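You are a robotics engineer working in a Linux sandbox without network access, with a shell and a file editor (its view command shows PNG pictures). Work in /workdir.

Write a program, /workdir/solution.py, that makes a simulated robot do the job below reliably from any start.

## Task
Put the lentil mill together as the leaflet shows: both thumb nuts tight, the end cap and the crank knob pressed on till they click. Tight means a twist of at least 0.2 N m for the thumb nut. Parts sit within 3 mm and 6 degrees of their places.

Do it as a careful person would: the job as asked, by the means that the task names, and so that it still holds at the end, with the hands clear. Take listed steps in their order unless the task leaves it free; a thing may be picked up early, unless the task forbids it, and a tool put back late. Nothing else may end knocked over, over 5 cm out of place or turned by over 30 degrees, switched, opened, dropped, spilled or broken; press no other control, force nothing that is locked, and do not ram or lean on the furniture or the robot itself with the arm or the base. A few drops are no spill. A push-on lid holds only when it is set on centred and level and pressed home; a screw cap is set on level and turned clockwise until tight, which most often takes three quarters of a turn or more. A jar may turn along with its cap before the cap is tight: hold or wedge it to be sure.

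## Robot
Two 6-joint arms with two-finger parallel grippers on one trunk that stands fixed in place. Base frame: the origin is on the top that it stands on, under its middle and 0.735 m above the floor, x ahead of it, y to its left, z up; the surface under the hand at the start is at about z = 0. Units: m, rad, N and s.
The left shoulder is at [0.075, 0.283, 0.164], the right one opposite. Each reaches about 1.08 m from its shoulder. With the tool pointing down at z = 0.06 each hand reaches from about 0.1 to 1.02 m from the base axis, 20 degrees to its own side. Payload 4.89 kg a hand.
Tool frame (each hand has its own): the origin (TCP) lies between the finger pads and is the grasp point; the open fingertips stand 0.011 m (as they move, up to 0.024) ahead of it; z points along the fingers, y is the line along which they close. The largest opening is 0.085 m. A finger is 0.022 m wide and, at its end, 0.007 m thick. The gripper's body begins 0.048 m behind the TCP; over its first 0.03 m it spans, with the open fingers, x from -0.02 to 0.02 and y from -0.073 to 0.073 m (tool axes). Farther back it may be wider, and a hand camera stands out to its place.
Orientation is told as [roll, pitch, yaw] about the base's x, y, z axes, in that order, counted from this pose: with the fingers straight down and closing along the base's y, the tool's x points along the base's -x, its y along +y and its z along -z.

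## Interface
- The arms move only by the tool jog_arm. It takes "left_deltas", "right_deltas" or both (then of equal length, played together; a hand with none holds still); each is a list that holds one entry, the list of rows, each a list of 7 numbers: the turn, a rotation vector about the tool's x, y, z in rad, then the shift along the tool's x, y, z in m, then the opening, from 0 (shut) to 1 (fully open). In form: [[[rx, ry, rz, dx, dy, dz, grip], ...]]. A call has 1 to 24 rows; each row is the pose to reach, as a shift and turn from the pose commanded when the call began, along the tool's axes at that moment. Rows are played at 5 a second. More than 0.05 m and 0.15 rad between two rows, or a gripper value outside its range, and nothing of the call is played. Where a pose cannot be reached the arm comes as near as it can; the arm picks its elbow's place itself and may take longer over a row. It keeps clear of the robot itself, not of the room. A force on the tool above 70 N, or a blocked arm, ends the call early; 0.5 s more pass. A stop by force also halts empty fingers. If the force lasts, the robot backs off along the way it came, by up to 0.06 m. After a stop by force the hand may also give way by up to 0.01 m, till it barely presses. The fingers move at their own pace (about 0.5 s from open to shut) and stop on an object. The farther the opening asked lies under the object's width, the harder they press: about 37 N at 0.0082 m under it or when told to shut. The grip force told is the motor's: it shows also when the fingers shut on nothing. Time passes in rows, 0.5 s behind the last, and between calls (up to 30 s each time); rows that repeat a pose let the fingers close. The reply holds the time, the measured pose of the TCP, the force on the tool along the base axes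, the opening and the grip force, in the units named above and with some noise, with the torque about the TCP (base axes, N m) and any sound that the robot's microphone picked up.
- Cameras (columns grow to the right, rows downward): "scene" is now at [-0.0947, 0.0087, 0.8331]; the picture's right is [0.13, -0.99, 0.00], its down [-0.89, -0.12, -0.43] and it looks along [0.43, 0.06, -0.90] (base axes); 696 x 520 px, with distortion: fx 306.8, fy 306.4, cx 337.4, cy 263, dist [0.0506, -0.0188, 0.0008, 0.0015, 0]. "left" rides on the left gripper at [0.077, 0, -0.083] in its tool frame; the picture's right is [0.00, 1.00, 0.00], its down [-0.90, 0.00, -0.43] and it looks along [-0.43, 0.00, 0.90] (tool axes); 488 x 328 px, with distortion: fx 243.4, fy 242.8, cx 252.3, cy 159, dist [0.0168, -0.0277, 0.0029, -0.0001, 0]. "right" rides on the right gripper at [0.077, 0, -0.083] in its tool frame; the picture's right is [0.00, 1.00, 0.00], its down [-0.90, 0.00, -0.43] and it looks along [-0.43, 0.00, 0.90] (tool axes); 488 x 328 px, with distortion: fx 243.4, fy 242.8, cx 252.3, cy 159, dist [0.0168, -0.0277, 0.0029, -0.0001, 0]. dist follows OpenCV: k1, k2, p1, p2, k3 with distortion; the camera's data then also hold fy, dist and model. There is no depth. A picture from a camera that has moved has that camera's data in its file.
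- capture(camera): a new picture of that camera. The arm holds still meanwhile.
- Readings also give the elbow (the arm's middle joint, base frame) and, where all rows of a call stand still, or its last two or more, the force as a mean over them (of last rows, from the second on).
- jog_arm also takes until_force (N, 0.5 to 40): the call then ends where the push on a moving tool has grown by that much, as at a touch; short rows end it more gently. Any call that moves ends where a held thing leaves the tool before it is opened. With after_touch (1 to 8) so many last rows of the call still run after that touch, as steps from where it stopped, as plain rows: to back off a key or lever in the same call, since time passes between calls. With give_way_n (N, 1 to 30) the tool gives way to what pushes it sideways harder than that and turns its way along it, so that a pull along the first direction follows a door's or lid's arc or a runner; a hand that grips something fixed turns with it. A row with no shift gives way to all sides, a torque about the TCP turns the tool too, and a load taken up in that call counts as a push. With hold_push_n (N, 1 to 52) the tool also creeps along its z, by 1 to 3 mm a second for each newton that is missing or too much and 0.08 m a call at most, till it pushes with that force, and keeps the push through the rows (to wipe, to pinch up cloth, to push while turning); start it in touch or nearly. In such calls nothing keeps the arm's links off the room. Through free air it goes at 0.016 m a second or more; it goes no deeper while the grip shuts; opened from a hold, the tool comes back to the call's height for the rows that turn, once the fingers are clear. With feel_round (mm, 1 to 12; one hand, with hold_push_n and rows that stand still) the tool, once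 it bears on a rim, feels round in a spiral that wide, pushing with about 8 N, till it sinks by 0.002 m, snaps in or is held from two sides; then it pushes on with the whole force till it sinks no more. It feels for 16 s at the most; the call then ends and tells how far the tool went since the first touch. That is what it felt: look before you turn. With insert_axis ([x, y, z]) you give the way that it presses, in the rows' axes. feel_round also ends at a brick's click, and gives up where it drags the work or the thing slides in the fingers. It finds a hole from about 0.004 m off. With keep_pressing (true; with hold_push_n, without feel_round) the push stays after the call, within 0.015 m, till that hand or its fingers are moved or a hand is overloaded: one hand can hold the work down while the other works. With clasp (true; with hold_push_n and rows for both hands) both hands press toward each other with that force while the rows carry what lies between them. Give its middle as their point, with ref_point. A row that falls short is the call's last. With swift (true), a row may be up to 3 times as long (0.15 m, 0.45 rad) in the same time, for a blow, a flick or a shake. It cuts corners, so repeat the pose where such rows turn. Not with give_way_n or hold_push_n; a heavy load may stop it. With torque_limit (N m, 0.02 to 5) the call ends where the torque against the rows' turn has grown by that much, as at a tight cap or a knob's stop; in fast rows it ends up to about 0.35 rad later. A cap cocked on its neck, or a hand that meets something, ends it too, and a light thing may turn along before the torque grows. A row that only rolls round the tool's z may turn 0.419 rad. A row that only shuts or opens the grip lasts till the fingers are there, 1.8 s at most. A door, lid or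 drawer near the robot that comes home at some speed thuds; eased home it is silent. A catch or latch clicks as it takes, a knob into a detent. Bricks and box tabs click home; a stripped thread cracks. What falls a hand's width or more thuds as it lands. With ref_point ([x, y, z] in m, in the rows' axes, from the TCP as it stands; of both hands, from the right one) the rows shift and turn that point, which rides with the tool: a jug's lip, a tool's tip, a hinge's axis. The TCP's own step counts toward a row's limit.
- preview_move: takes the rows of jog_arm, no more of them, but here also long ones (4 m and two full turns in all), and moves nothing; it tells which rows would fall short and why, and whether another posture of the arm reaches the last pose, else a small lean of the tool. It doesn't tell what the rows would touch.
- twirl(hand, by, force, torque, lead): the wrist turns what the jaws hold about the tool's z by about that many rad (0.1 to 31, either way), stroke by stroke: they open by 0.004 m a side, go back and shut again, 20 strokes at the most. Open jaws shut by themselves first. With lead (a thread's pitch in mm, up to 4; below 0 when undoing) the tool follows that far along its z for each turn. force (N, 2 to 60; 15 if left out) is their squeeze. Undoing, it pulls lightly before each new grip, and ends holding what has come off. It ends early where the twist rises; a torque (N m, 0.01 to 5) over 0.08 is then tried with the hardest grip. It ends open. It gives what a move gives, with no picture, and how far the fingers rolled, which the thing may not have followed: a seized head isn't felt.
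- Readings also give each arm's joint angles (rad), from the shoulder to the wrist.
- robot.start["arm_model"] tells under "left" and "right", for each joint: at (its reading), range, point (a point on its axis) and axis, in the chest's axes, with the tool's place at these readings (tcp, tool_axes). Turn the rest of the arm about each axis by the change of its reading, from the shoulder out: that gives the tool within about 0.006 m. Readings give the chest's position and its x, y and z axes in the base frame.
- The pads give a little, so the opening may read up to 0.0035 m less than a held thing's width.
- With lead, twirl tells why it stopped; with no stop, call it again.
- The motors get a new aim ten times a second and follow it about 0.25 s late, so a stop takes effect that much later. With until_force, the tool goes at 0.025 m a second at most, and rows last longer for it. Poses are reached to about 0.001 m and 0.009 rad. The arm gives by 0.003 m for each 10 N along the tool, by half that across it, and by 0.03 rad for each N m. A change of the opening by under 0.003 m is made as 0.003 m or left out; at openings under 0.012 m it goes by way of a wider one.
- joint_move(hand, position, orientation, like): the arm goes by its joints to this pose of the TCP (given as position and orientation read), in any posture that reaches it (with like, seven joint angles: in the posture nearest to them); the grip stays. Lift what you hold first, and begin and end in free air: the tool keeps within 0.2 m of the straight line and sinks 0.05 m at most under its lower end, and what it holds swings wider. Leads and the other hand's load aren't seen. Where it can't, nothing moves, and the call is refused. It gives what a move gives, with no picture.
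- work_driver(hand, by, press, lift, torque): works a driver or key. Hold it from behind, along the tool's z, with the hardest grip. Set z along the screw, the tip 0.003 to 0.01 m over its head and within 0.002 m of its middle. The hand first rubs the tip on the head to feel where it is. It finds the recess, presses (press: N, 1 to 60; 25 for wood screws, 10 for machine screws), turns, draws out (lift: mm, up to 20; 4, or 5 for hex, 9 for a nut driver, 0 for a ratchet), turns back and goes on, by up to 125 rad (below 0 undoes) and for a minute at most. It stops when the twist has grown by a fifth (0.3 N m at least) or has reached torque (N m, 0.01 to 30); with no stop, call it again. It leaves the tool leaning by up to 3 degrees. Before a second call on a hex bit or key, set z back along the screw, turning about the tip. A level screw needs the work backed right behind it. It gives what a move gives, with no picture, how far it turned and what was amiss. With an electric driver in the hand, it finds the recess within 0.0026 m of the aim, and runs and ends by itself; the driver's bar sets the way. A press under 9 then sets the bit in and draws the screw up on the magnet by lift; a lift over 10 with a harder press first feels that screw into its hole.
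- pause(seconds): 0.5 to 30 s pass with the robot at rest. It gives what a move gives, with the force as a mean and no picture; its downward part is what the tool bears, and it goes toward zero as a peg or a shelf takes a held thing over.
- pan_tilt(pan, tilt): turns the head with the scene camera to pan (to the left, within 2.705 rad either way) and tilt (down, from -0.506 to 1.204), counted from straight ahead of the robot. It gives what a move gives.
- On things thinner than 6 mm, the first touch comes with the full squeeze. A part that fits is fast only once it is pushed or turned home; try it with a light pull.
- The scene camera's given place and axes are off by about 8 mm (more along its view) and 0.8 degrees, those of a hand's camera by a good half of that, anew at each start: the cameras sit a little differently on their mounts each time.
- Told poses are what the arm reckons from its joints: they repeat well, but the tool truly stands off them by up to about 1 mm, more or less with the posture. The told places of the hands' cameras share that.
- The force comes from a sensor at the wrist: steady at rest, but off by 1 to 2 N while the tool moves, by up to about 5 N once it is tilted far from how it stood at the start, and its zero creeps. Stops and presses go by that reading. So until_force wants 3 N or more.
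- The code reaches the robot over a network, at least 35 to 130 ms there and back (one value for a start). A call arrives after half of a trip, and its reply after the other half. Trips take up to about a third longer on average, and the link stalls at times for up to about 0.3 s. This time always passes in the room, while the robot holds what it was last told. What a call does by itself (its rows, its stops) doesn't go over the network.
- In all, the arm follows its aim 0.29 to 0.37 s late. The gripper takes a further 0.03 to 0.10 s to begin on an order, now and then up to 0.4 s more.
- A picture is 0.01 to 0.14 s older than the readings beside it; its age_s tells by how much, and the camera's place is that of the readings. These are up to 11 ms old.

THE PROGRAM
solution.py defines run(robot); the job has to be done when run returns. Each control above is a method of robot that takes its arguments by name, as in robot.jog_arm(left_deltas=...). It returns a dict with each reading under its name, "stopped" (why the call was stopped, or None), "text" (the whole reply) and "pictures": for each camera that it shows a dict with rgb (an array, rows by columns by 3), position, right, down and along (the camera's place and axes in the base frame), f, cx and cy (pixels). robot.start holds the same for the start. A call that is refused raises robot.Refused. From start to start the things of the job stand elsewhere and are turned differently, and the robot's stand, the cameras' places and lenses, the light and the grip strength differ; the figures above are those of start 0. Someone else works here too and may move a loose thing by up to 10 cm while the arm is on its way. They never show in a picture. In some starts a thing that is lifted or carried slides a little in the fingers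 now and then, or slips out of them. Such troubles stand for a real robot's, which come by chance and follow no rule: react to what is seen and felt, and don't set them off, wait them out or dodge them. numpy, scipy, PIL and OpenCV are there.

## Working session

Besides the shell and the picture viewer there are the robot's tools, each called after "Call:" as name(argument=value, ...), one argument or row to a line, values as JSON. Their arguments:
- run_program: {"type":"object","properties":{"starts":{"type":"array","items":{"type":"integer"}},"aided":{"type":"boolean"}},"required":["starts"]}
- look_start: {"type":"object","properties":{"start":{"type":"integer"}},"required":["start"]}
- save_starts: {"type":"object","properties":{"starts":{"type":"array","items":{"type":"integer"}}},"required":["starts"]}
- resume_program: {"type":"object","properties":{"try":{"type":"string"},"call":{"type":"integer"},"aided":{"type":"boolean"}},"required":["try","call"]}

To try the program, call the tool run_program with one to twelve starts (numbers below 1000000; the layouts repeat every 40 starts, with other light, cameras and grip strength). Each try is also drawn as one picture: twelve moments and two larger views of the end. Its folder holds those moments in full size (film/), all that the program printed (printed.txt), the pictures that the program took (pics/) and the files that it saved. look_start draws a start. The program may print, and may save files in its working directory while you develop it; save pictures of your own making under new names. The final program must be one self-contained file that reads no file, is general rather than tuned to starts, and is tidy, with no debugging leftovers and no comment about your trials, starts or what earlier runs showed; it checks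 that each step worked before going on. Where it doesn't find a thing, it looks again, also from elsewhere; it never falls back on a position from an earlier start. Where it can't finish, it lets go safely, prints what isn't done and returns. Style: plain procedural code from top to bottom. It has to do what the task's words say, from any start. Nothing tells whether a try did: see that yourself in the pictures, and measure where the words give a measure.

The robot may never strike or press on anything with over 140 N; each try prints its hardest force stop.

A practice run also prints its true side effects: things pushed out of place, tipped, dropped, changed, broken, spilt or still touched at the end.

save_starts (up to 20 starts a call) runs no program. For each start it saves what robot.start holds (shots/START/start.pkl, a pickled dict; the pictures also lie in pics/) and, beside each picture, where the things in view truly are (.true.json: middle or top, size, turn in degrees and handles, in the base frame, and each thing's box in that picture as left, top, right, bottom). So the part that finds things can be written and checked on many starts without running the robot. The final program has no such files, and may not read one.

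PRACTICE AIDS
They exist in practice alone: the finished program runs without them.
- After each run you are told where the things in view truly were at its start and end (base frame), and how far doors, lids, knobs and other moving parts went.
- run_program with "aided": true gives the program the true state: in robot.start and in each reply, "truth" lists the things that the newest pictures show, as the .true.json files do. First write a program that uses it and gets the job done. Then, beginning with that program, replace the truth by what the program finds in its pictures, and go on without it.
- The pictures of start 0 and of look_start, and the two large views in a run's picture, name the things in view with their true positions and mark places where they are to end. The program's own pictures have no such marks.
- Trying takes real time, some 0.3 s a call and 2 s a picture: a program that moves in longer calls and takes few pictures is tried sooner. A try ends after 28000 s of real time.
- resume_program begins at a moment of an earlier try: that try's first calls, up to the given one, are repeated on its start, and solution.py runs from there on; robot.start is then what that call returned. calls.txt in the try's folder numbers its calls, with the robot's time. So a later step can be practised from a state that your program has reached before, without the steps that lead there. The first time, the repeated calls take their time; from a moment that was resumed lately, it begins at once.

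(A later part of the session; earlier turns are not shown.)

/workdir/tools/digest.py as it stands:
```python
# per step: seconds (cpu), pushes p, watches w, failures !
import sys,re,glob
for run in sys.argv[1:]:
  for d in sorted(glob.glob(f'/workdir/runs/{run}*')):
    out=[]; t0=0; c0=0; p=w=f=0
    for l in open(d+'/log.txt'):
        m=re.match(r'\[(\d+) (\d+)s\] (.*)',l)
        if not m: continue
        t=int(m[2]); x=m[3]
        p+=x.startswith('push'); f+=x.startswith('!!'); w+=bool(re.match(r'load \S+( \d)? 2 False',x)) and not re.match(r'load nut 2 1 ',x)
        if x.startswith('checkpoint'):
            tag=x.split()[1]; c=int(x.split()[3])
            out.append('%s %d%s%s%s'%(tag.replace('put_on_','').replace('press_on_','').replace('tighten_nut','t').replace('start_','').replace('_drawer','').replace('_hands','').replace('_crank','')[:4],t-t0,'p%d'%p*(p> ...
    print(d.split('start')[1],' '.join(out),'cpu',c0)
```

Call:
run_program(
  starts=[28,8,34,0,4,9,10,15,18,21,24,27],
  aided=true,
)

```text
start 28: the program ran to its end; ended at 1724 s after 673 calls; force stops 0; side effects: none; picture: runs/032_start28/film.png
truly, at the start (base frame, m): mill body middle [0.269, -0.083, 0.056], turned -128.0 degrees; flour drawer middle [0.269, 0.353, 0.03], turned -113.0 degrees; mill spindle middle [0.343, 0.135, 0.071], turned -84.0 degrees; grinding cone middle [0.452, 0.254, 0.022], turned -22.0 degrees; grinding ring middle [0.213, 0.162, 0.023], turned 33.0 degrees; mill hopper middle [0.468, -0.425, 0.032], turned -161.0 degrees; spacer sleeve middle [0.477, -0.296, 0.016], turned 33.0 degrees; mill crank middle [0.327, -0.399, 0.021], turned -95.0 degrees; thumb nut middle [0.403, -0.26, 0.013], turned 37.0 degrees; wooden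 crank knob middle [0.19, -0.613, 0.014], turned 112.0 degrees; lentil mill leaflet middle [0.625, -0.091, 0.133], turned -89.0 degrees; mill parts board middle [0.335, 0.215, 0.013], turned -84.0 degrees
truly, at the end (base frame, m): mill body middle [0.268, -0.083, 0.056], turned -128.0 degrees; flour drawer middle [0.269, -0.084, 0.029], turned -128.0 degrees; mill spindle middle [0.283, -0.096, 0.113], turned -67.0 degrees; grinding cone middle [0.284, -0.095, 0.083], turned -65.0 degrees; grinding ring middle [0.284, -0.095, 0.081], turned 52.0 degrees; mill hopper middle [0.284, -0.096, 0.116], turned -128.0 degrees; spacer sleeve middle [0.283, -0.096, 0.144], turned 73.0 degrees; mill crank middle [0.26, -0.126, 0.158], turned -127.0 degrees; thumb nut middle [0.328, -0.039, 0.112], turned -71.0 degrees; thumb nut middle [0.24, -0.151, 0.112], turned 52.0 degrees; spindle end cap middle [0.283, -0.096, 0.173], turned 117.0 degrees; wooden crank knob middle [0.236, -0.157, 0.171], turned 2.0 degrees

start 8: the program ran to its end; ended at 1584 s after 603 calls; force stops 0; side effects: none; picture: runs/032_start8/film.png
truly, at the start (base frame, m): mill body middle [0.318, -0.17, 0.056], turned -88.0 degrees; flour drawer middle [0.39, 0.208, 0.031], turned 174.0 degrees; mill spindle middle [0.329, 0.089, 0.071], turned -94.0 degrees; grinding cone middle [0.254, 0.277, 0.022], turned -9.0 degrees; grinding ring middle [0.384, 0.0, 0.013], turned -70.0 degrees; mill hopper middle [0.455, -0.504, 0.032], turned 73.0 degrees; spacer sleeve middle [0.293, -0.683, 0.006], turned -89.0 degrees; mill crank middle [0.345, -0.467, 0.021], turned -90.0 degrees; thumb nut middle [0.387, -0.31, 0.013], turned -179.0 degrees; spindle end cap middle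 [0.332, -0.638, 0.008], turned 174.0 degrees; wooden crank knob middle [0.302, -0.309, 0.013], turned -176.0 degrees; lentil mill leaflet middle [0.617, -0.135, 0.133], turned -92.0 degrees; napkin middle [0.282, -0.744, 0.022], its own corners [[0.389, -0.746, 0.006], [0.292, -0.708, 0.001], [0.171, -0.718, 0.001], [0.261, -0.802, 0.001]], 16% lying open; mill parts board middle [0.334, 0.169, 0.013], turned -94.0 degrees
truly, at the end (base frame, m): mill body middle [0.318, -0.171, 0.056], turned -88.0 degrees; flour drawer middle [0.319, -0.171, 0.029], turned -88.0 degrees; mill spindle middle [0.337, -0.17, 0.113], turned -147.0 degrees; grinding cone middle [0.338, -0.17, 0.083], turned -30.0 degrees; grinding ring middle [0.338, -0.17, 0.081], turned -88.0 degrees; mill hopper middle [0.337, -0.17, 0.116], turned 92.0 degrees; spacer sleeve middle [0.337, -0.17, 0.144], turned 6.0 degrees; mill crank middle [0.339, -0.208, 0.158], turned -87.0 degrees; thumb nut middle [0.335, -0.099, 0.112], turned 8.0 degrees; thumb nut middle [0.341, -0.241, 0.112], turned -177.0 degrees; spindle end cap middle [0.337, -0.171, 0.173], turned 65.0 degrees; wooden crank knob middle [0.341, -0.247, 0.172], turned 149.0 degrees

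start 34: the program ran to its end; ended at 1547 s after 565 calls; force stops 0; side effects: none; picture: runs/032_start34/film.png
truly, at the start (base frame, m): mill body middle [0.319, -0.108, 0.056], turned -81.0 degrees; flour drawer middle [0.284, 0.11, 0.031], turned 3.0 degrees; mill spindle middle [0.343, 0.113, 0.071], turned -85.0 degrees; grinding cone middle [0.176, 0.121, 0.017], turned -97.0 degrees; grinding ring middle [0.177, -0.005, 0.013], turned 170.0 degrees; mill hopper middle [0.393, -0.36, 0.032], turned -109.0 degrees; spacer sleeve middle [0.465, -0.107, 0.006], turned -169.0 degrees; mill crank middle [0.306, -0.447, 0.021], turned -96.0 degrees; thumb nut middle [0.173, -0.327, 0.023], turned 21.0 degrees; thumb nut middle [0.283, -0.537, 0.023], turned -25.0 degrees; spindle end cap middle [0.168, -0.533, 0.02], turned 45.0 degrees; wooden crank knob middle [0.281, -0.25, 0.013], turned -61.0 degrees; lentil mill leaflet middle [0.611, -0.087, 0.133], turned -90.0 degrees; napkin middle [0.282, -0.694, 0.022], its own corners [[0.389, -0.696, 0.006], [0.292, -0.658, 0.001], [0.171, -0.668, 0.001], [0.261, -0.752, 0.001]], 16% lying open
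truly, at the end (base frame, m): mill body middle [0.318, -0.107, 0.056], turned -81.0 degrees; flour drawer middle [0.319, -0.107, 0.029], turned -81.0 degrees; mill spindle middle [0.339, -0.105, 0.113], turned -81.0 degrees; grinding cone middle [0.338, -0.104, 0.083], turned -141.0 degrees; grinding ring middle [0.338, -0.104, 0.081], turned 159.0 degrees; mill hopper middle [0.339, -0.104, 0.116], turned -81.0 degrees; spacer sleeve middle [0.339, -0.105, 0.144], turned -179.0 degrees; mill crank middle [0.345, -0.142, 0.158], turned -81.0 degrees; thumb nut middle [0.35, -0.174, 0.112], turned 27.0 degrees; thumb nut middle [0.327, -0.034, 0.112], turned -56.0 degrees; spindle end cap middle [0.34, -0.105, 0.173], turned 142.0 degrees; wooden crank knob middle [0.352, -0.181, 0.172], turned -71.0 degrees

start 0: the program ran to its end; ended at 1548 s after 527 calls; force stops 0; side effects: none; picture: runs/032_start0/film.png
truly, at the start (base frame, m): mill body middle [0.321, 0.01, 0.056], turned -90.0 degrees; flour drawer middle [0.415, 0.192, 0.028], turned -80.0 degrees; mill spindle middle [0.346, 0.261, 0.071], turned -88.0 degrees; grinding cone middle [0.303, 0.491, 0.016], turned 52.0 degrees; grinding ring middle [0.407, 0.305, 0.023], turned -16.0 degrees; mill hopper middle [0.44, -0.324, 0.032], turned -76.0 degrees; spacer sleeve middle [0.441, -0.061, 0.006], turned -148.0 degrees; mill crank middle [0.349, -0.289, 0.021], turned -91.0 degrees; thumb nut middle [0.239, -0.325, 0.023], turned -171.0 degrees; thumb nut middle [0.258, -0.115, 0.013], turned -99.0 degrees; spindle end cap middle [0.442, -0.012, 0.01], turned 171.0 degrees; wooden crank knob middle [0.183, -0.299, 0.016], turned 139.0 degrees; lentil mill leaflet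 middle [0.618, 0.035, 0.133], turned -91.0 degrees; mill parts board middle [0.343, 0.341, 0.013], turned -88.0 degrees
truly, at the end (base frame, m): mill body middle [0.321, 0.01, 0.056], turned -90.0 degrees; flour drawer middle [0.322, 0.01, 0.029], turned -90.0 degrees; mill spindle middle [0.341, 0.01, 0.113], turned -149.0 degrees; grinding ring middle [0.341, 0.01, 0.081], turned -90.0 degrees; mill hopper middle [0.341, 0.01, 0.116], turned -90.0 degrees; mill crank middle [0.342, -0.028, 0.158], turned -89.0 degrees; thumb nut middle [0.341, -0.061, 0.112], turned -148.0 degrees; thumb nut middle [0.34, 0.081, 0.112], turned -173.0 degrees; spindle end cap middle [0.341, 0.009, 0.173], turned 0.0 degrees; wooden crank knob middle [0.343, -0.067, 0.172], turned 70.0 degrees

start 4: the program ran to its end; ended at 1423 s after 517 calls; force stops 0; side effects: none; picture: runs/032_start4/film.png
truly, at the start (base frame, m): mill body middle [0.316, 0.001, 0.056], turned -97.0 degrees; flour drawer middle [0.251, 0.372, 0.031], turned 161.0 degrees; mill spindle middle [0.316, 0.201, 0.071], turned -89.0 degrees; grinding cone middle [0.239, 0.221, 0.022], turned -178.0 degrees; grinding ring middle [0.153, 0.223, 0.02], turned 92.0 degrees; mill hopper middle [0.382, -0.3, 0.032], turned -78.0 degrees; mill crank middle [0.305, -0.344, 0.021], turned -78.0 degrees; thumb nut middle [0.394, -0.419, 0.023], turned 159.0 degrees; thumb nut middle [0.254, -0.145, 0.013], turned -81.0 degrees; spindle end cap middle [0.41, -0.13, 0.01], turned 53.0 degrees; wooden crank knob middle [0.203, -0.44, 0.024], turned 11.0 degrees; lentil mill leaflet middle [0.615, -0.019, 0.133], turned -95.0 degrees; mill parts board middle [0.301, -0.348, 0.005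], turned -78.0 degrees; napkin middle [0.282, -0.594, 0.022], its own corners [[0.389, -0.596, 0.006], [0.291, -0.558, 0.001], [0.171, -0.568, 0.001], [0.261, -0.652, 0.001]], 16% lying open; mill parts board middle [0.314, 0.281, 0.013], turned -89.0 degrees
truly, at the end (base frame, m): mill body middle [0.315, 0.002, 0.056], turned -96.0 degrees; flour drawer middle [0.316, 0.001, 0.029], turned -96.0 degrees; mill spindle middle [0.335, -0.001, 0.113], turned -156.0 degrees; grinding cone middle [0.335, -0.001, 0.083], turned 143.0 degrees; grinding ring middle [0.334, 0.0, 0.081], turned 83.0 degrees; mill hopper middle [0.335, -0.001, 0.116], turned -97.0 degrees; mill crank middle [0.331, -0.039, 0.158], turned -95.0 degrees; thumb nut middle [0.343, 0.07, 0.112], turned 159.0 degrees; thumb nut middle [0.327, -0.071, 0.112], turned -75.0 degrees; spindle end cap middle [0.335, -0.002, 0.173], turned 66.0 degrees; wooden crank knob middle [0.327, -0.078, 0.172], turned 51.0 degrees

start 9: the program ran to its end; ended at 1512 s after 575 calls; force stops 0; side effects: none; picture: runs/032_start9/film.png
truly, at the start (base frame, m): mill body middle [0.317, -0.142, 0.056], turned -84.0 degrees; flour drawer middle [0.215, 0.222, 0.031], turned -92.0 degrees; mill spindle middle [0.317, 0.127, 0.071], turned -80.0 degrees; grinding cone middle [0.161, 0.056, 0.012], turned 6.0 degrees; grinding ring middle [0.245, 0.115, 0.023], turned 107.0 degrees; mill hopper middle [0.466, -0.402, 0.031], turned -180.0 degrees; spacer sleeve middle [0.462, -0.152, 0.006], turned 159.0 degrees; mill crank middle [0.314, -0.449, 0.021], turned -86.0 degrees; thumb nut middle [0.384, -0.499, 0.023], turned -148.0 degrees; thumb nut middle [0.351, -0.343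, 0.023], turned 99.0 degrees; wooden crank knob middle [0.305, -0.587, 0.024], turned -39.0 degrees; lentil mill leaflet middle [0.596, -0.082, 0.133], turned -90.0 degrees; mill parts board middle [0.31, -0.452, 0.005], turned -86.0 degrees; mill parts board middle [0.303, 0.206, 0.013], turned -80.0 degrees; napkin middle [0.282, -0.694, 0.022], its own corners [[0.389, -0.696, 0.006], [0.292, -0.658, 0.001], [0.171, -0.668, 0.001], [0.261, -0.752, 0.001]], 16% lying open
truly, at the end (base frame, m): mill body middle [0.316, -0.142, 0.056], turned -84.0 degrees; flour drawer middle [0.317, -0.142, 0.029], turned -84.0 degrees; mill spindle middle [0.337, -0.141, 0.113], turned -85.0 degrees; grinding cone middle [0.336, -0.141, 0.083], turned -26.0 degrees; grinding ring middle [0.336, -0.141, 0.081], turned 96.0 degrees; mill hopper middle [0.336, -0.14, 0.116], turned -84.0 degrees; spacer sleeve middle [0.337, -0.14, 0.144], turned 152.0 degrees; mill crank middle [0.34, -0.178, 0.158], turned -85.0 degrees; thumb nut middle [0.343, -0.211, 0.112], turned -74.0 degrees; thumb nut middle [0.329, -0.07, 0.112], turned 64.0 degrees; spindle end cap middle [0.337, -0.141, 0.173], turned -11.0 degrees; wooden crank knob middle [0.344, -0.217, 0.172], turned -67.0 degrees

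start 10: the program ran to its end; ended at 1328 s after 489 calls; force stops 0; side effects: none; picture: runs/032_start10/film.png
truly, at the start (base frame, m): mill body middle [0.282, -0.091, 0.056], turned -81.0 degrees; flour drawer middle [0.318, 0.336, 0.031], turned 121.0 degrees; mill spindle middle [0.32, 0.119, 0.071], turned -77.0 degrees; grinding cone middle [0.437, 0.206, 0.022], turned 54.0 degrees; grinding ring middle [0.184, 0.135, 0.023], turned -104.0 degrees; mill hopper middle [0.391, -0.52, 0.032], turned 95.0 degrees; spacer sleeve middle [0.441, -0.018, 0.006], turned -29.0 degrees; mill crank middle [0.328, -0.425, 0.021], turned -88.0 degrees; thumb nut middle [0.306, -0.258, 0.013], turned -110.0 degrees; spindle end cap middle [0.385, -0.245, 0.01], turned 63.0 degrees; wooden crank knob middle [0.204, -0.486, 0.024], turned -57.0 degrees; lentil mill leaflet middle [0.616, -0.085, 0.133], turned -95.0 degrees; mill parts board middle [0.323, -0.428, 0.005], turned -88.0 degrees; mill parts board middle [0.302, 0.197, 0.013], turned -77.0 degrees
truly, at the end (base frame, m): mill body middle [0.281, -0.091, 0.056], turned -81.0 degrees; flour drawer middle [0.282, -0.091, 0.029], turned -81.0 degrees; mill spindle middle [0.301, -0.089, 0.113], turned -80.0 degrees; grinding ring middle [0.301, -0.088, 0.081], turned -142.0 degrees; mill hopper middle [0.301, -0.088, 0.116], turned 99.0 degrees; spacer sleeve middle [0.314, -0.08, 0.143], turned -53.0 degrees; mill crank middle [0.307, -0.126, 0.158], turned -81.0 degrees; thumb nut middle [0.29, -0.018, 0.112], turned -144.0 degrees; thumb nut middle [0.312, -0.158, 0.112], turned -107.0 degrees; spindle end cap middle [0.302, -0.089, 0.173], turned 60.0 degrees; wooden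 crank knob middle [0.314, -0.165, 0.171], turned 48.0 degrees

start 15: the program ran to its end; ended at 1406 s after 528 calls; force stops 0; side effects: none; picture: runs/032_start15/film.png
truly, at the start (base frame, m): mill body middle [0.31, -0.01, 0.056], turned -90.0 degrees; flour drawer middle [0.413, 0.474, 0.029], turned 16.0 degrees; mill spindle middle [0.344, 0.243, 0.071], turned -91.0 degrees; grinding cone middle [0.484, 0.306, 0.022], turned -71.0 degrees; grinding ring middle [0.211, 0.132, 0.013], turned -98.0 degrees; mill hopper middle [0.212, -0.192, 0.029], turned -21.0 degrees; spacer sleeve middle [0.368, -0.16, 0.006], turned -87.0 degrees; mill crank middle [0.318, -0.351, 0.021], turned -96.0 degrees; thumb nut middle [0.195, -0.034, 0.013], turned 133.0 degrees; spindle end cap middle [0.442, -0.114, 0.01], turned 65.0 degrees; wooden crank knob middle [0.133, -0.262, 0.013], turned -81.0 degrees; lentil mill leaflet middle [0.624, -0.033, 0.133], turned -91.0 degrees; mill parts board middle [0.345, 0.323, 0.013], turned -91.0 degrees; mill parts board middle [0.313, -0.353, 0.005], turned -96.0 degrees
truly, at the end (base frame, m): mill body middle [0.31, -0.01, 0.056], turned -90.0 degrees; flour drawer middle [0.311, -0.01, 0.029], turned -90.0 degrees; mill spindle middle [0.33, -0.01, 0.113], turned -149.0 degrees; grinding cone middle [0.33, -0.01, 0.083], turned -149.0 degrees; grinding ring middle [0.329, -0.01, 0.081], turned -90.0 degrees; mill hopper middle [0.329, -0.01, 0.116], turned 90.0 degrees; spacer sleeve middle [0.329, -0.011, 0.144], turned -60.0 degrees; mill crank middle [0.33, -0.048, 0.158], turned -89.0 degrees; thumb nut middle [0.33, 0.061, 0.112], turned -157.0 degrees; thumb nut middle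 [0.329, -0.081, 0.112], turned 65.0 degrees; spindle end cap middle [0.329, -0.011, 0.173], turned 77.0 degrees; wooden crank knob middle [0.33, -0.087, 0.172], turned -111.0 degrees

start 18: the program ran to its end; ended at 1300 s after 484 calls; force stops 0; side effects: none; picture: runs/032_start18/film.png
truly, at the start (base frame, m): mill body middle [0.266, -0.019, 0.056], turned -76.0 degrees; flour drawer middle [0.436, 0.124, 0.021], turned -177.0 degrees; mill spindle middle [0.337, 0.236, 0.071], turned -92.0 degrees; grinding cone middle [0.292, 0.364, 0.022], turned 162.0 degrees; grinding ring middle [0.385, 0.301, 0.023], turned 9.0 degrees; mill hopper middle [0.483, -0.328, 0.032], turned 153.0 degrees; spacer sleeve middle [0.233, -0.266, 0.016], turned 124.0 degrees; mill crank middle [0.345, -0.317, 0.021], turned -90.0 degrees; thumb nut middle [0.281, -0.483, 0.013], turned 54.0 degrees; thumb nut middle [0.33, -0.215, 0.023], turned -99.0 degrees; spindle end cap middle [0.208, -0.175, 0.008], turned -176.0 degrees; wooden crank knob middle [0.317, -0.508, 0.014], turned 81.0 degrees; lentil mill leaflet middle [0.613, -0.026, 0.133], turned -91.0 degrees; mill parts board middle [0.34, -0.32, 0.005], turned -90.0 degrees; mill parts board middle [0.34, 0.316, 0.013], turned -92.0 degrees
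truly, at the end (base frame, m): mill body middle [0.265, -0.019, 0.056], turned -76.0 degrees; flour drawer middle [0.266, -0.018, 0.029], turned -76.0 degrees; grinding ring middle [0.284, -0.014, 0.081], turned -16.0 degrees; mill hopper middle [0.285, -0.014, 0.116], turned -76.0 degrees; spacer sleeve middle [0.285, -0.014, 0.144], turned 165.0 degrees; mill crank middle [0.295, -0.05, 0.159], turned -76.0 degrees; thumb nut middle [0.301, -0.083, 0.112], turned 155.0 degrees; thumb nut middle [0.268, 0.055, 0.112], turned -140.0 degrees; spindle end cap middle [0.286, -0.014, 0.173], turned 129.0 degrees; wooden crank knob middle [0.304, -0.088, 0.173], turned -147.0 degrees

start 21: the program ran to its end; ended at 795 s after 239 calls; force stops 0; side effects: none; picture: runs/032_start21/film.png
truly, at the start (base frame, m): mill body middle [0.327, 0.215, 0.056], turned -93.0 degrees; mill spindle middle [0.336, 0.439, 0.071], turned -89.0 degrees; grinding ring middle [0.428, 0.38, 0.022], turned -7.0 degrees; mill hopper middle [0.471, -0.15, 0.03], turned -169.0 degrees; spacer sleeve middle [0.376, 0.082, 0.006], turned 180.0 degrees; mill crank middle [0.311, -0.118, 0.021], turned -104.0 degrees; thumb nut middle [0.186, 0.224, 0.013], turned -96.0 degrees; thumb nut middle [0.176, -0.038, 0.023], turned -170.0 degrees; spindle end cap middle [0.257, -0.23, 0.02], turned 101.0 degrees; wooden crank knob middle [0.158, -0.199, 0.024], turned 137.0 degrees; lentil mill leaflet middle [0.632, 0.212, 0.133], turned -90.0 degrees; mill parts board middle [0.335, 0.519, 0.013], turned -89.0 degrees; mill parts board middle [0.306, -0.12, 0.005], turned -104.0 degrees
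truly, at the end (base frame, m): mill body middle [0.327, 0.215, 0.056], turned -93.0 degrees; flour drawer middle [0.328, 0.215, 0.029], turned -93.0 degrees; mill spindle middle [0.205, 0.258, 0.006], turned -13.0 degrees; grinding cone middle [0.251, 0.373, 0.018], turned -149.0 degrees; grinding ring middle [0.428, 0.38, 0.022], turned -7.0 degrees; mill hopper middle [0.471, -0.15, 0.03], turned -169.0 degrees; spacer sleeve middle [0.376, 0.082, 0.006], turned 180.0 degrees; mill crank middle [0.311, -0.118, 0.021], turned -104.0 degrees; thumb nut middle [0.192, 0.288, 0.013], turned 29.0 degrees; thumb nut middle [0.176, -0.038, 0.023], turned -170.0 degrees; spindle end cap middle [0.257, -0.23, 0.02], turned 101.0 degrees; wooden crank knob middle [0.158, -0.199, 0.024], turned 137.0 degrees
FAILED put_on_spindle

start 24: the program ran to its end; ended at 1608 s after 591 calls; force stops 0; side effects: none; picture: runs/032_start24/film.png
truly, at the start (base frame, m): mill body middle [0.277, 0.062, 0.056], turned -97.0 degrees; flour drawer middle [0.377, 0.538, 0.031], turned 177.0 degrees; mill spindle middle [0.317, 0.351, 0.071], turned -98.0 degrees; grinding cone middle [0.337, 0.223, 0.012], turned 93.0 degrees; grinding ring middle [0.239, 0.377, 0.023], turned -31.0 degrees; mill hopper middle [0.429, -0.275, 0.032], turned -115.0 degrees; spacer sleeve middle [0.374, -0.124, 0.016], turned -65.0 degrees; mill crank middle [0.328, -0.25, 0.021], turned -92.0 degrees; thumb nut middle [0.122, -0.236, 0.013], turned -81.0 degrees; thumb nut middle [0.452, 0.108, 0.013], turned 121.0 degrees; spindle end cap middle [0.325, -0.121, 0.02], turned -109.0 degrees; wooden crank knob middle [0.471, -0.1, 0.012], turned -17.0 degrees; lentil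 mill leaflet middle [0.631, 0.065, 0.133], turned -90.0 degrees; mill parts board middle [0.328, 0.43, 0.013], turned -98.0 degrees; mill parts board middle [0.323, -0.253, 0.005], turned -92.0 degrees
truly, at the end (base frame, m): mill body middle [0.277, 0.062, 0.056], turned -97.0 degrees; flour drawer middle [0.278, 0.062, 0.029], turned -97.0 degrees; mill spindle middle [0.297, 0.059, 0.113], turned -156.0 degrees; grinding cone middle [0.297, 0.06, 0.083], turned 85.0 degrees; grinding ring middle [0.296, 0.06, 0.081], turned -97.0 degrees; mill hopper middle [0.297, 0.06, 0.116], turned -97.0 degrees; spacer sleeve middle [0.297, 0.059, 0.144], turned -132.0 degrees; mill crank middle [0.294, 0.022, 0.159], turned -96.0 degrees; thumb nut middle [0.288, -0.011, 0.112], turned -153.0 degrees; thumb nut middle [0.305, 0.13, 0.112], turned 48.0 degrees; spindle end cap middle [0.298, 0.059, 0.173], turned 20.0 degrees; wooden crank knob middle [0.29, -0.017, 0.172], turned -129.0 degrees

start 27: the program ran to its end; ended at 2025 s after 614 calls; force stops 0; side effects: lm knob is still touched; mill leaflet is still touched; picture: runs/032_start27/film.png
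truly, at the start (base frame, m): mill body middle [0.32, 0.218, 0.056], turned -90.0 degrees; flour drawer middle [0.472, 0.534, 0.031], turned 149.0 degrees; mill spindle middle [0.337, 0.458, 0.071], turned -92.0 degrees; grinding ring middle [0.455, 0.383, 0.019], turned -161.0 degrees; mill hopper middle [0.478, -0.179, 0.029], turned 105.0 degrees; spacer sleeve middle [0.195, -0.174, 0.016], turned 146.0 degrees; mill crank middle [0.314, -0.156, 0.021], turned -90.0 degrees; thumb nut middle [0.234, 0.053, 0.013], turned 68.0 degrees; thumb nut middle [0.149, -0.228, 0.013], turned 167.0 degrees; spindle end cap middle [0.313, -0.012, 0.008], turned 0.0 degrees; wooden crank knob middle [0.352, -0.269, 0.023], turned 30.0 degrees; lentil mill leaflet middle [0.627, 0.203, 0.133], turned -91.0 degrees; mill parts board middle [0.309, -0.159, 0.005], turned -90.0 degrees; mill parts board middle [0.339, 0.538, 0.013], turned -92.0 degrees
truly, at the end (base frame, m): mill body middle [0.319, 0.218, 0.056], turned -90.0 degrees; flour drawer middle [0.32, 0.218, 0.029], turned -90.0 degrees; mill spindle middle [0.34, 0.217, 0.113], turned -150.0 degrees; grinding ring middle [0.339, 0.218, 0.081], turned 150.0 degrees; mill hopper middle [0.34, 0.218, 0.116], turned 90.0 degrees; spacer sleeve middle [0.34, 0.217, 0.144], turned 175.0 degrees; mill crank middle [0.34, 0.179, 0.158], turned -90.0 degrees; thumb nut middle [0.339, 0.289, 0.112], turned -8.0 degrees; thumb nut middle [0.34, 0.147, 0.112], turned -178.0 degrees; spindle end cap middle [0.313, -0.012, 0.008], turned 0.0 degrees; wooden crank knob middle [0.391, 0.165, 0.099], turned -33.0 degrees; lentil mill leaflet middle [0.674, 0.208, 0.145], turned -90.0 degrees; mill parts board middle [0.309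, -0.159, 0.005], turned -90.0 degrees; mill parts board middle [0.339, 0.538, 0.013], turned -92.0 degrees
FAILED press_on_knob
FAILED clear_hands
```

```bash
cd /workdir && python3 tools/digest.py 032 && for s in 28 8 34 0 4 9 10 15 18 21 24 27; do echo "== $s"; grep -E "!!|CRASH|INJECT|late|shoved|aside" runs/032_start$s/log.txt | cut -c1-170; done
```

```text
0 surv 86 draw 108 push 22 spin 390! cone 69 ring 67 hopp 154! nut1 57 t1 115 nut2 44 t2 102 slee 48 cran 55 knob 108 cap 109! poin 8 clea 6 cpu 710
10 surv 90 draw 111 push 25 spin 175! cone 68 ring 64! hopp 103p3w nut1 59 t1 121 nut2 78p3w t2 104 slee 56! cran 102! knob 86p3w cap 46 poin 35 clea 5 cpu 546
15 surv 84 draw 162 push 22 spin 86 cone 154! ring 104p5w hopp 151! nut1 68 t1 126 nut2 52 t2 111 slee 48 cran 55 knob 60 cap 111p5w! poin 7 clea 5 cpu 549
18 surv 92 draw 108 push 23 spin 86 cone 66 ring 140! hopp 105p3w nut1 52 t1 118 nut2 107! t2 101 slee 46 cran 127! knob 66 cap 49 poin 8 clea 6 cpu 539
21 surv 91 draw 241! push 21 clea 442!!!!!!! cpu 523
24 surv 94 draw 126 push 15 spin 82 cone 167!! ring 77 hopp 85 nut1 59 t1 115 nut2 201p5w t2 109 slee 114! cran 55 knob 125p12w cap 171w! poin 7 clea 6 cpu 610
27 surv 284 draw 181! push 23 spin 83 cone 71 ring 70 hopp 189p3w! nut1 57 t1 124 nut2 46 t2 112 slee 123 cran 214p3w!! cpu 619
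28 surv 90 draw 101 push 23 spin 85! cone 69 ring 106p8w hopp 149! nut1 133! t1 124 nut2 72p3w t2 128 slee 126 cran 56 knob 140p2w! cap 303w! poin 10 clea 9 cpu 634
34 surv 82 draw 297w!! push 18 spin 76 cone 68 ring 134! hopp 78 nut1 58 t1 112 nut2 150w! t2 112 slee 48 cran 103! knob 86 cap 112p7ww poin 7 clea 6 cpu 584
4 surv 91 draw 141p4w push 25 spin 77 cone 143! ring 64 hopp 90 nut1 58 t1 148 nut2 52 t2 100 slee 135! cran 108! knob 122 cap 56 poin 8 clea 6 cpu 533
8 surv 92 draw 205p3w! push 25 spin 87 cone 75 ring 141! hopp 92 nut1 67 t1 112 nut2 55 t2 103 slee 51 cran 103p10w knob 219!! cap 142p2w! poin 9 clea 6 cpu 585
9 surv 89 draw 258p10w! push 25 spin 87 cone 61 ring 86 hopp 134p4ww nut1 111! t1 113 nut2 52 t2 105 slee 53 cran 52 knob 178!! cap 94p5w poin 8 clea 6 cpu 581
== 28
[56 180s] plate 11.07 [-0.2  0.3  0.7]
[87 279s] INJECT spindle [ 0.28 -0.1   0.2 ]
[88 285s] !! put_on spindle: the left arm stopped: a held thing left the tool (injected)
[182 535s] !! put_on hopper: the right arm stopped: stopped in row 6 (right hand): the held thing left the tool; the commanded pose is now the measured one
[233 674s] INJECT nut 1 [ 0.26 -0.37  0.16]
[234 676s] !! put_on nut 1: the right arm stopped: a held thing left the tool (injected)
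[474 1283s] late [ 13.7   -0.47  31.5   -0.68   1.47 -35.15] [-0.6 -1.  -0.7] [ 0.24 -0.68  2.59  1.65  1.81  2.4 ]
[475 1284s] late [ 13.7   -0.47  31.5   -0.72   1.47 -35.25] [-0.9 -1.  -0.5] [ 0.24 -0.68  2.59  1.65  1.81  2.4 ]
[534 1400s] !! press_on knob: the knob does not sit in its place
[553 1445s] !! press_on cap: the fingers did not get their hold
[623 1623s] aside cap right [ 0.33 -0.35  0.02] 1.633 1.571
== 8
[58 180s] INJECT drawer [0.39 0.22 0.17]
[59 183s] !! start_drawer : the left arm stopped: a held thing left the tool (injected)
[87 266s] plate 8.558 [1.  0.6 1.3]
[174 522s] INJECT ring [ 0.39 -0.01  0.15]
[175 525s] !! put_on ring: the left arm stopped: a held thing left the tool (injected)
[444 1236s] aside knob right [ 0.33 -0.41  0.02] 1.571 1.379
[470 1296s] INJECT knob [ 0.35 -0.39  0.07]
[471 1298s] !! press_on knob: the right arm stopped: a held thing left the tool (injected)
[491 1344s] !! press_on knob: the right arm stopped: stopped in row 22 (right hand): the held thing left the tool; the commanded pose is now the measured one
[568 1511s] !! press_on cap: the left arm stopped: stopped in row 19 (right hand): the held thing left the tool; the commanded pose is now the measured one
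== 34
[41 165s] !! start_drawer : the drawer is no longer where it was
[57 213s] !! start_drawer : the left arm stopped: stopped in row 11 (left hand): the held thing left the tool; the commanded pose is now the measured one
[96 356s] plate 8.704 [-0.2 -0.4  0.7]
[174 584s] !! put_on ring: the left arm stopped: stopped in row 9 (left hand): the held thing left the tool; the commanded pose is now the measured one
[312 956s] INJECT nut 2 [ 0.35 -0.17  0.16]
[313 962s] !! put_on nut 2: the left arm stopped: a held thing left the tool (injected)
[426 1266s] INJECT crank [ 0.34 -0.36  0.12]
[427 1269s] !! put_on crank: the left arm stopped: a held thing left the tool (injected)
== 0
[54 182s] plate 8.723 [0.1 0.  1.2]
[82 283s] INJECT spindle [0.37 0.16 0.24]
[83 287s] !! put_on spindle: the left arm stopped: a held thing left the tool (injected)
[216 801s] INJECT hopper [ 0.44 -0.27  0.23]
[217 805s] !! put_on hopper: the right arm stopped: a held thing left the tool (injected)
[425 1341s] aside knob right [ 0.36 -0.3   0.02] 1.783 1.379
[481 1455s] INJECT cap [0.34 0.01 0.22]
[482 1460s] !! press_on cap: the right arm stopped: a held thing left the tool (injected)
== 4
[58 198s] plate 9.402 [ 0.2 -0.8  1.1]
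[118 377s] INJECT cone [0.24 0.22 0.15]
[119 380s] !! put_on cone: the left arm stopped: a held thing left the tool (injected)
[341 1032s] INJECT sleeve [ 0.24 -0.35  0.11]
[342 1034s] !! put_on sleeve: the right arm stopped: a held thing left the tool (injected)
[396 1163s] INJECT crank [ 0.35 -0.07  0.22]
[397 1168s] !! put_on crank: the right arm stopped: a held thing left the tool (injected)
[442 1264s] aside knob right [ 0.36 -0.43  0.02] 1.571 1.379
== 9
[52 174s] INJECT drawer [0.2  0.19 0.13]
[53 177s] !! start_drawer : the left arm stopped: a held thing left the tool (injected)
[90 289s] plate 9.495 [-0.1  0.2 -0.3]
[264 782s] INJECT nut 1 [ 0.35 -0.34  0.16]
[265 785s] !! put_on nut 1: the right arm stopped: a held thing left the tool (injected)
[450 1256s] INJECT knob [ 0.38 -0.43  0.19]
[451 1262s] !! press_on knob: the right arm stopped: a held thing left the tool (injected)
[478 1316s] late [ -1.     0.    -0.    -0.43   0.44 -14.33] [-0.4 -1.5 -0.6] [ 0.3  -0.27  2.47  1.47  1.91 -0.36]
[479 1317s] late [ -1.     0.    -0.    -0.5    0.44 -14.26] [-0.3 -1.4 -0.8] [ 0.3  -0.27  2.47  1.47  1.91 -0.36]
[480 1318s] !! press_on knob: the right arm fell short
== 10
[59 189s] plate 8.564 [ 0.1 -0.6  0.9]
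[89 293s] INJECT spindle [0.33 0.08 0.19]
[90 296s] !! put_on spindle: the left arm stopped: a held thing left the tool (injected)
[163 515s] INJECT ring [ 0.31 -0.1   0.23]
[164 520s] !! put_on ring: the left arm stopped: a held thing left the tool (injected)
[354 1035s] INJECT sleeve [ 0.3  -0.09  0.22]
[355 1040s] !! put_on sleeve: the left arm stopped: a held thing left the tool (injected)
[370 1083s] !! put_on crank: the crank is no longer where it was
== 15
[44 126s] aside nut 2 right [0.28 0.37 0.01] 6.095e-05 0
[75 235s] plate 9.487 [ 0.1 -0.3  0.6]
[124 389s] INJECT cone [0.49 0.27 0.18]
[125 392s] !! put_on cone: the left arm stopped: a held thing left the tool (injected)
[221 676s] INJECT hopper [ 0.26 -0.12  0.24]
[222 680s] !! put_on hopper: the right arm stopped: a held thing left the tool (injected)
[475 1312s] INJECT cap [ 0.44 -0.11  0.14]
[476 1314s] !! press_on cap: the right arm stopped: a held thing left the tool (injected)
== 18
[57 188s] plate 8.469 [0.3 0.1 0. ]
[132 418s] INJECT ring [0.39 0.17 0.24]
[133 423s] !! put_on ring: the left arm stopped: a held thing left the tool (injected)
[276 829s] INJECT nut 2 [ 0.3  -0.13  0.16]
[277 835s] !! put_on nut 2: the right arm stopped: a held thing left the tool (injected)
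[389 1098s] INJECT crank [ 0.31 -0.05  0.21]
[390 1101s] !! put_on crank: the right arm stopped: a held thing left the tool (injected)
== 21
[46 143s] aside nut 1 left [0.38 0.59 0.01] 1.222 0
[55 176s] INJECT nut 1 [0.24 0.3  0.19]
[56 179s] !! start_drawer : the left arm stopped: a held thing left the tool (injected)
[70 228s] aside drawer left [0.4  0.6  0.01] 0.000767 0
[104 320s] plate 9.041 [-0.3  0.1  1. ]
[130 414s] INJECT spindle [0.35 0.21 0.21]
[131 420s] !! put_on spindle: the left arm stopped: a held thing left the tool (injected)
[134 425s] late [-9.    4.   -0.02  2.07  2.44 19.57] [ 0.2  0.2 -0.9] [ 0.23 -0.38  2.15  1.77  1.57  0.17]
[135 426s] late [-9.    4.   -0.02  2.17  2.44 19.67] [ 0.1  0.1 -0.7] [ 0.23 -0.38  2.15  1.77  1.57  0.17]
[136 427s] !! put_on spindle: the left arm fell short
[158 508s] !! put_on spindle: the fingers did not get their hold
[169 551s] aside spindle left [0.22 0.57 0.02] 1.532 1.606
[176 568s] !! put_on spindle: the fingers did not get their hold
[192 605s] !! put_on spindle: the fingers did not get their hold
[211 686s] shoved spindle [43.32 26.88  0.92]
[228 763s] aside spindle right [0.41 0.04 0.01] 1.531 1.606
[237 788s] !! put_on spindle: the fingers did not get their hold
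[237 788s] !! Not done: put_on spindle, put_on cone, put_on ring, put_on hopper, put_on nut 1, tighten nut 1, put_on nut 2, tighten nut 2, put_on sleeve, put_on crank, pr
== 24
[57 208s] plate 8.535 [ 0.4 -0.1  0.8]
[103 356s] INJECT cone [0.34 0.22 0.2 ]
[104 360s] !! put_on cone: the left arm stopped: a held thing left the tool (injected)
[123 409s] !! put_on cone: there is no clear way for the left arm
[281 892s] aside nut 2 right [ 0.23 -0.17  0.02] 3.142 1.222
[384 1159s] INJECT sleeve [ 0.35 -0.05  0.2 ]
[385 1163s] !! put_on sleeve: the right arm stopped: a held thing left the tool (injected)
[523 1451s] INJECT cap [ 0.32 -0.03  0.29]
[524 1455s] !! press_on cap: the right arm stopped: a held thing left the tool (injected)
[540 1500s] aside cap right [ 0.31 -0.17  0.02] 2.356 1.571
== 27
[106 350s] INJECT drawer [0.48 0.54 0.16]
[107 362s] !! start_drawer : the left arm stopped: a held thing left the tool (injected)
[135 453s] plate 8.855 [ 0.  -0.6  0.7]
[232 773s] INJECT hopper [ 0.48 -0.1   0.23]
[233 778s] !! put_on hopper: the right arm stopped: a held thing left the tool (injected)
[435 1290s] late [  60.78   -1.15 -138.36  -28.31   11.65  -16.39] [0.2 0.6 0.6] [-0.33 -0.71  2.31  1.15  1.54  0.08]
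[436 1291s] late [  61.64   -1.15 -140.17  -28.38   11.72  -16.53] [0.2 0.1 0.7] [-0.33 -0.71  2.31  1.15  1.54  0.08]
[483 1404s] INJECT crank [0.34 0.22 0.22]
[484 1409s] !! put_on crank: the right arm stopped: a held thing left the tool (injected)
[517 1491s] !! put_on crank: the fingers did not get their hold
[590 1652s] !! press_on knob: the right arm stopped: stopped in row 2 (right hand): the arm was blocked (hand on something outside); the commanded pose is now the measure
[594 1694s] !! press_on knob: the right arm stopped: stopped in row 6 (right hand): the arm was blocked (hand on something outside); the commanded pose is now the measure
[596 1727s] !! press_on knob: the right arm stopped: stopped in row 7 (right hand): the arm was blocked (hand on something outside); the commanded pose is now the measure
[598 1760s] !! press_on knob: the right arm stopped: stopped in row 7 (right hand): the arm was blocked (hand on something outside); the commanded pose is now the measure
[600 1793s] !! press_on knob: the right arm stopped: stopped in row 7 (right hand): the arm was blocked (hand on something outside); the commanded pose is now the measure
[602 1826s] !! press_on knob: the right arm stopped: stopped in row 7 (right hand): the arm was blocked (hand on something outside); the commanded pose is now the measure
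[602 1826s] !! Not done: press_on knob, press_on cap, point_crank
[604 1859s] !! clear_hands : the right arm stopped: stopped in row 7 (right hand): the arm was blocked (hand on something outside); the commanded pose is now the measured
[606 1892s] !! clear_hands : the right arm stopped: stopped in row 8 (right hand): the arm was blocked (hand on something outside); the commanded pose is now the measured
[608 1926s] !! clear_hands : the right arm stopped: stopped in row 8 (right hand): the arm was blocked (hand on something outside); the commanded pose is now the measured
[610 1959s] !! clear_hands : the right arm stopped: stopped in row 8 (right hand): the arm was blocked (hand on something outside); the commanded pose is now the measured
[612 1992s] !! clear_hands : the right arm stopped: stopped in row 7 (right hand): the arm was blocked (hand on something outside); the commanded pose is now the measured
[614 2025s] !! clear_hands : the right arm stopped: stopped in row 7 (right hand): the arm was blocked (hand on something outside); the commanded pose is now the measured
```

```bash
cd /workdir && sed -n '/checkpoint put_on_crank/,$p' runs/032_start27/log.txt | grep -v "<short> preview" | cut -c1-220 | head -50; sed -n '565,596p' runs/032_start27/calls.txt | cut -c1-150
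```

```text
[557 1577s] checkpoint put_on_crank cpu 619
[560 1584s] inspect knob 0.6583 0.6583 [ -62.81   -9.58 -185.51   -1.02    3.31    0.67]
[562 1589s] inspect knob 0.561 0.4499 0.6926 [  3.78  11.24 405.99   0.51   0.73  -0.57]
[566 1603s] pregrasp knob right 0.6929 [-14.48  -0.07   2.82  -0.01  -1.23   0.02] tool [ 0.06  0.04 -1.  ] 0.027 2.237
[569 1608s] grip 0.0268 41.6
[573 1618s] load knob 1 False 0.5367 [ 1.38  1.97  0.05 -0.09  1.19  0.84]
[573 1618s] load knob 1 True 0.562 [ 0.06 14.58  0.64 -0.59  1.18  0.43]
[573 1618s] crank 0.5832 [-39.88   1.21 547.73   0.19   0.42  -0.32]
[574 1622s] off [ 1.23 -0.55  0.78  0.05 -0.21 -0.3 ]
[575 1627s] push knob -3.797 [0.  1.4 0.3]
[576 1628s] press knob [ 0.1 -0.4  0. ] [-16.    -4.73   2.07  -0.25  -0.41  -5.7 ] 
[577 1630s] press knob [-0.1 -0.1 -0.1] [-36.38  -8.78   3.23  -1.44  -0.92  -7.01] 
[578 1632s] press knob [ 0.6 -0.3  0.1] [-51.42 -15.44   2.46  -0.9   -0.96  -8.83] 
[579 1634s] press knob [ 0.6 -0.7 -0.3] [-75.8  -19.15   6.29  -1.07  -1.26 -10.85] 
[580 1635s] press knob [ 0.1 -0.3  0.4] [-95.41 -21.73   7.36  -1.16  -0.61 -12.65] 
[581 1637s] press knob [-0.3 -0.4  0.6] [-116.92  -26.16    7.68   -0.91   -1.21  -14.36] 
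[582 1639s] press knob [ 0.2 -0.5 -0.1] [-128.22  -32.73    9.35   -0.94   -1.63  -15.87] 
[583 1641s] press knob [0.3 0.1 0. ] [-158.41  -34.38    5.11   -0.05   -2.66  -17.09] 
[584 1643s] press knob [ 0.4 -0.5 -0.1] [-176.93  -38.59    8.99    0.13   -3.57  -15.9 ] 
[585 1644s] press knob [ 0.3  0.1 -0.1] [-203.86  -34.43   17.44    0.11   -4.37  -16.5 ] 
[586 1646s] press knob [ 0.7 -0.2  0. ] [-220.02  -45.4    15.77    1.48   -5.39  -14.61] 
[587 1648s] press knob [ 0.6  0.3 -0.2] [-241.89  -45.75   20.28    2.04   -6.18  -14.95] 
[588 1650s] press knob [ 0.2 -0.7 -0.4] [-269.63  -41.26   19.86    2.13   -8.42  -16.35] 
[589 1651s] press knob [ 0.2 -0.8 -0.4] [-271.03  -39.68   20.12    2.06   -8.45  -16.76] 
[590 1651s]   <jog_arm> stopped in row 2 (right hand): the arm was blocked (hand on something outside); the commanded pose is now the measured one None None
[590 1652s] !! press_on knob: the right arm stopped: stopped in row 2 (right hand): the arm was blocked (hand on something outside); the commanded pose is now the measured one
[594 1692s]   <jog_arm> stopped in row 6 (right hand): the arm was blocked (hand on something outside); the commanded pose is now the measured one None None
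[594 1694s] !! press_on knob: the right arm stopped: stopped in row 6 (right hand): the arm was blocked (hand on something outside); the commanded pose is now the measured one
[596 1695s]   <jog_arm> stopped in row 7 (right hand): the arm was blocked (hand on something outside); the commanded pose is now the measured one None None
[596 1727s] !! press_on knob: the right arm stopped: stopped in row 7 (right hand): the arm was blocked (hand on something outside); the commanded pose is now the measured one
[598 1728s]   <jog_arm> stopped in row 7 (right hand): the arm was blocked (hand on something outside); the commanded pose is now the measured one None None
[598 1760s] !! press_on knob: the right arm stopped: stopped in row 7 (right hand): the arm was blocked (hand on something outside); the commanded pose is now the measured one
[600 1761s]   <jog_arm> stopped in row 7 (right hand): the arm was blocked (hand on something outside); the commanded pose is now the measured one None None
[600 1793s] !! press_on knob: the right arm stopped: stopped in row 7 (right hand): the arm was blocked (hand on something outside); the commanded pose is now the measured one
[602 1794s]   <jog_arm> stopped in row 7 (right hand): the arm was blocked (hand on something outside); the commanded pose is now the measured one None None
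[602 1826s] !! press_on knob: the right arm stopped: stopped in row 7 (right hand): the arm was blocked (hand on something outside); the commanded pose is now the measured one
[602 1826s] !! Not done: press_on knob, press_on cap, point_crank
[604 1827s]   <jog_arm> stopped in row 7 (right hand): the arm was blocked (hand on something outside); the commanded pose is now the measured one None None
[604 1859s] !! clear_hands : the right arm stopped: stopped in row 7 (right hand): the arm was blocked (hand on something outside); the commanded pose is now the measured one
[606 1860s]   <jog_arm> stopped in row 8 (right hand): the arm was blocked (hand on something outside); the commanded pose is now the measured one None None
[606 1892s] !! clear_hands : the right arm stopped: stopped in row 8 (right hand): the arm was blocked (hand on something outside); the commanded pose is now the measured one
[608 1894s]   <jog_arm> stopped in row 8 (right hand): the arm was blocked (hand on something outside); the commanded pose is now the measured one None None
[608 1926s] !! clear_hands : the right arm stopped: stopped in row 8 (right hand): the arm was blocked (hand on something outside); the commanded pose is now the measured one
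[610 1927s]   <jog_arm> stopped in row 8 (right hand): the arm was blocked (hand on something outside); the commanded pose is now the measured one None None
[610 1959s] !! clear_hands : the right arm stopped: stopped in row 8 (right hand): the arm was blocked (hand on something outside); the commanded pose is now the measured one
[612 1960s]   <jog_arm> stopped in row 7 (right hand): the arm was blocked (hand on something outside); the commanded pose is now the measured one None None
[612 1992s] !! clear_hands : the right arm stopped: stopped in row 7 (right hand): the arm was blocked (hand on something outside); the commanded pose is now the measured one
[614 1993s]   <jog_arm> stopped in row 7 (right hand): the arm was blocked (hand on something outside); the commanded pose is now the measured one None None
[614 2025s] !! clear_hands : the right arm stopped: stopped in row 7 (right hand): the arm was blocked (hand on something outside); the commanded pose is now the measured one
565 1602.6 s jog_arm
566 1602.7 s capture
567 1604.5 s jog_arm
568 1607.0 s jog_arm
569 1608.2 s jog_arm
570 1610.3 s jog_arm
571 1614.0 s jog_arm
572 1617.7 s jog_arm
573 1617.8 s capture
574 1622.2 s jog_arm
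575 1626.8 s jog_arm
576 1628.4 s jog_arm
577 1630.1 s jog_arm
578 1631.9 s jog_arm
579 1633.5 s jog_arm
580 1635.4 s jog_arm
581 1637.3 s jog_arm
582 1638.9 s jog_arm
583 1640.8 s jog_arm
584 1642.6 s jog_arm
585 1644.4 s jog_arm
586 1646.1 s jog_arm
587 1648.0 s jog_arm
588 1649.7 s jog_arm
589 1650.9 s jog_arm
590 1652.4 s jog_arm
591 1653.4 s jog_arm
592 1657.1 s jog_arm
593 1692.5 s jog_arm
594 1694.3 s jog_arm
595 1695.3 s jog_arm
596 1727.3 s jog_arm
```

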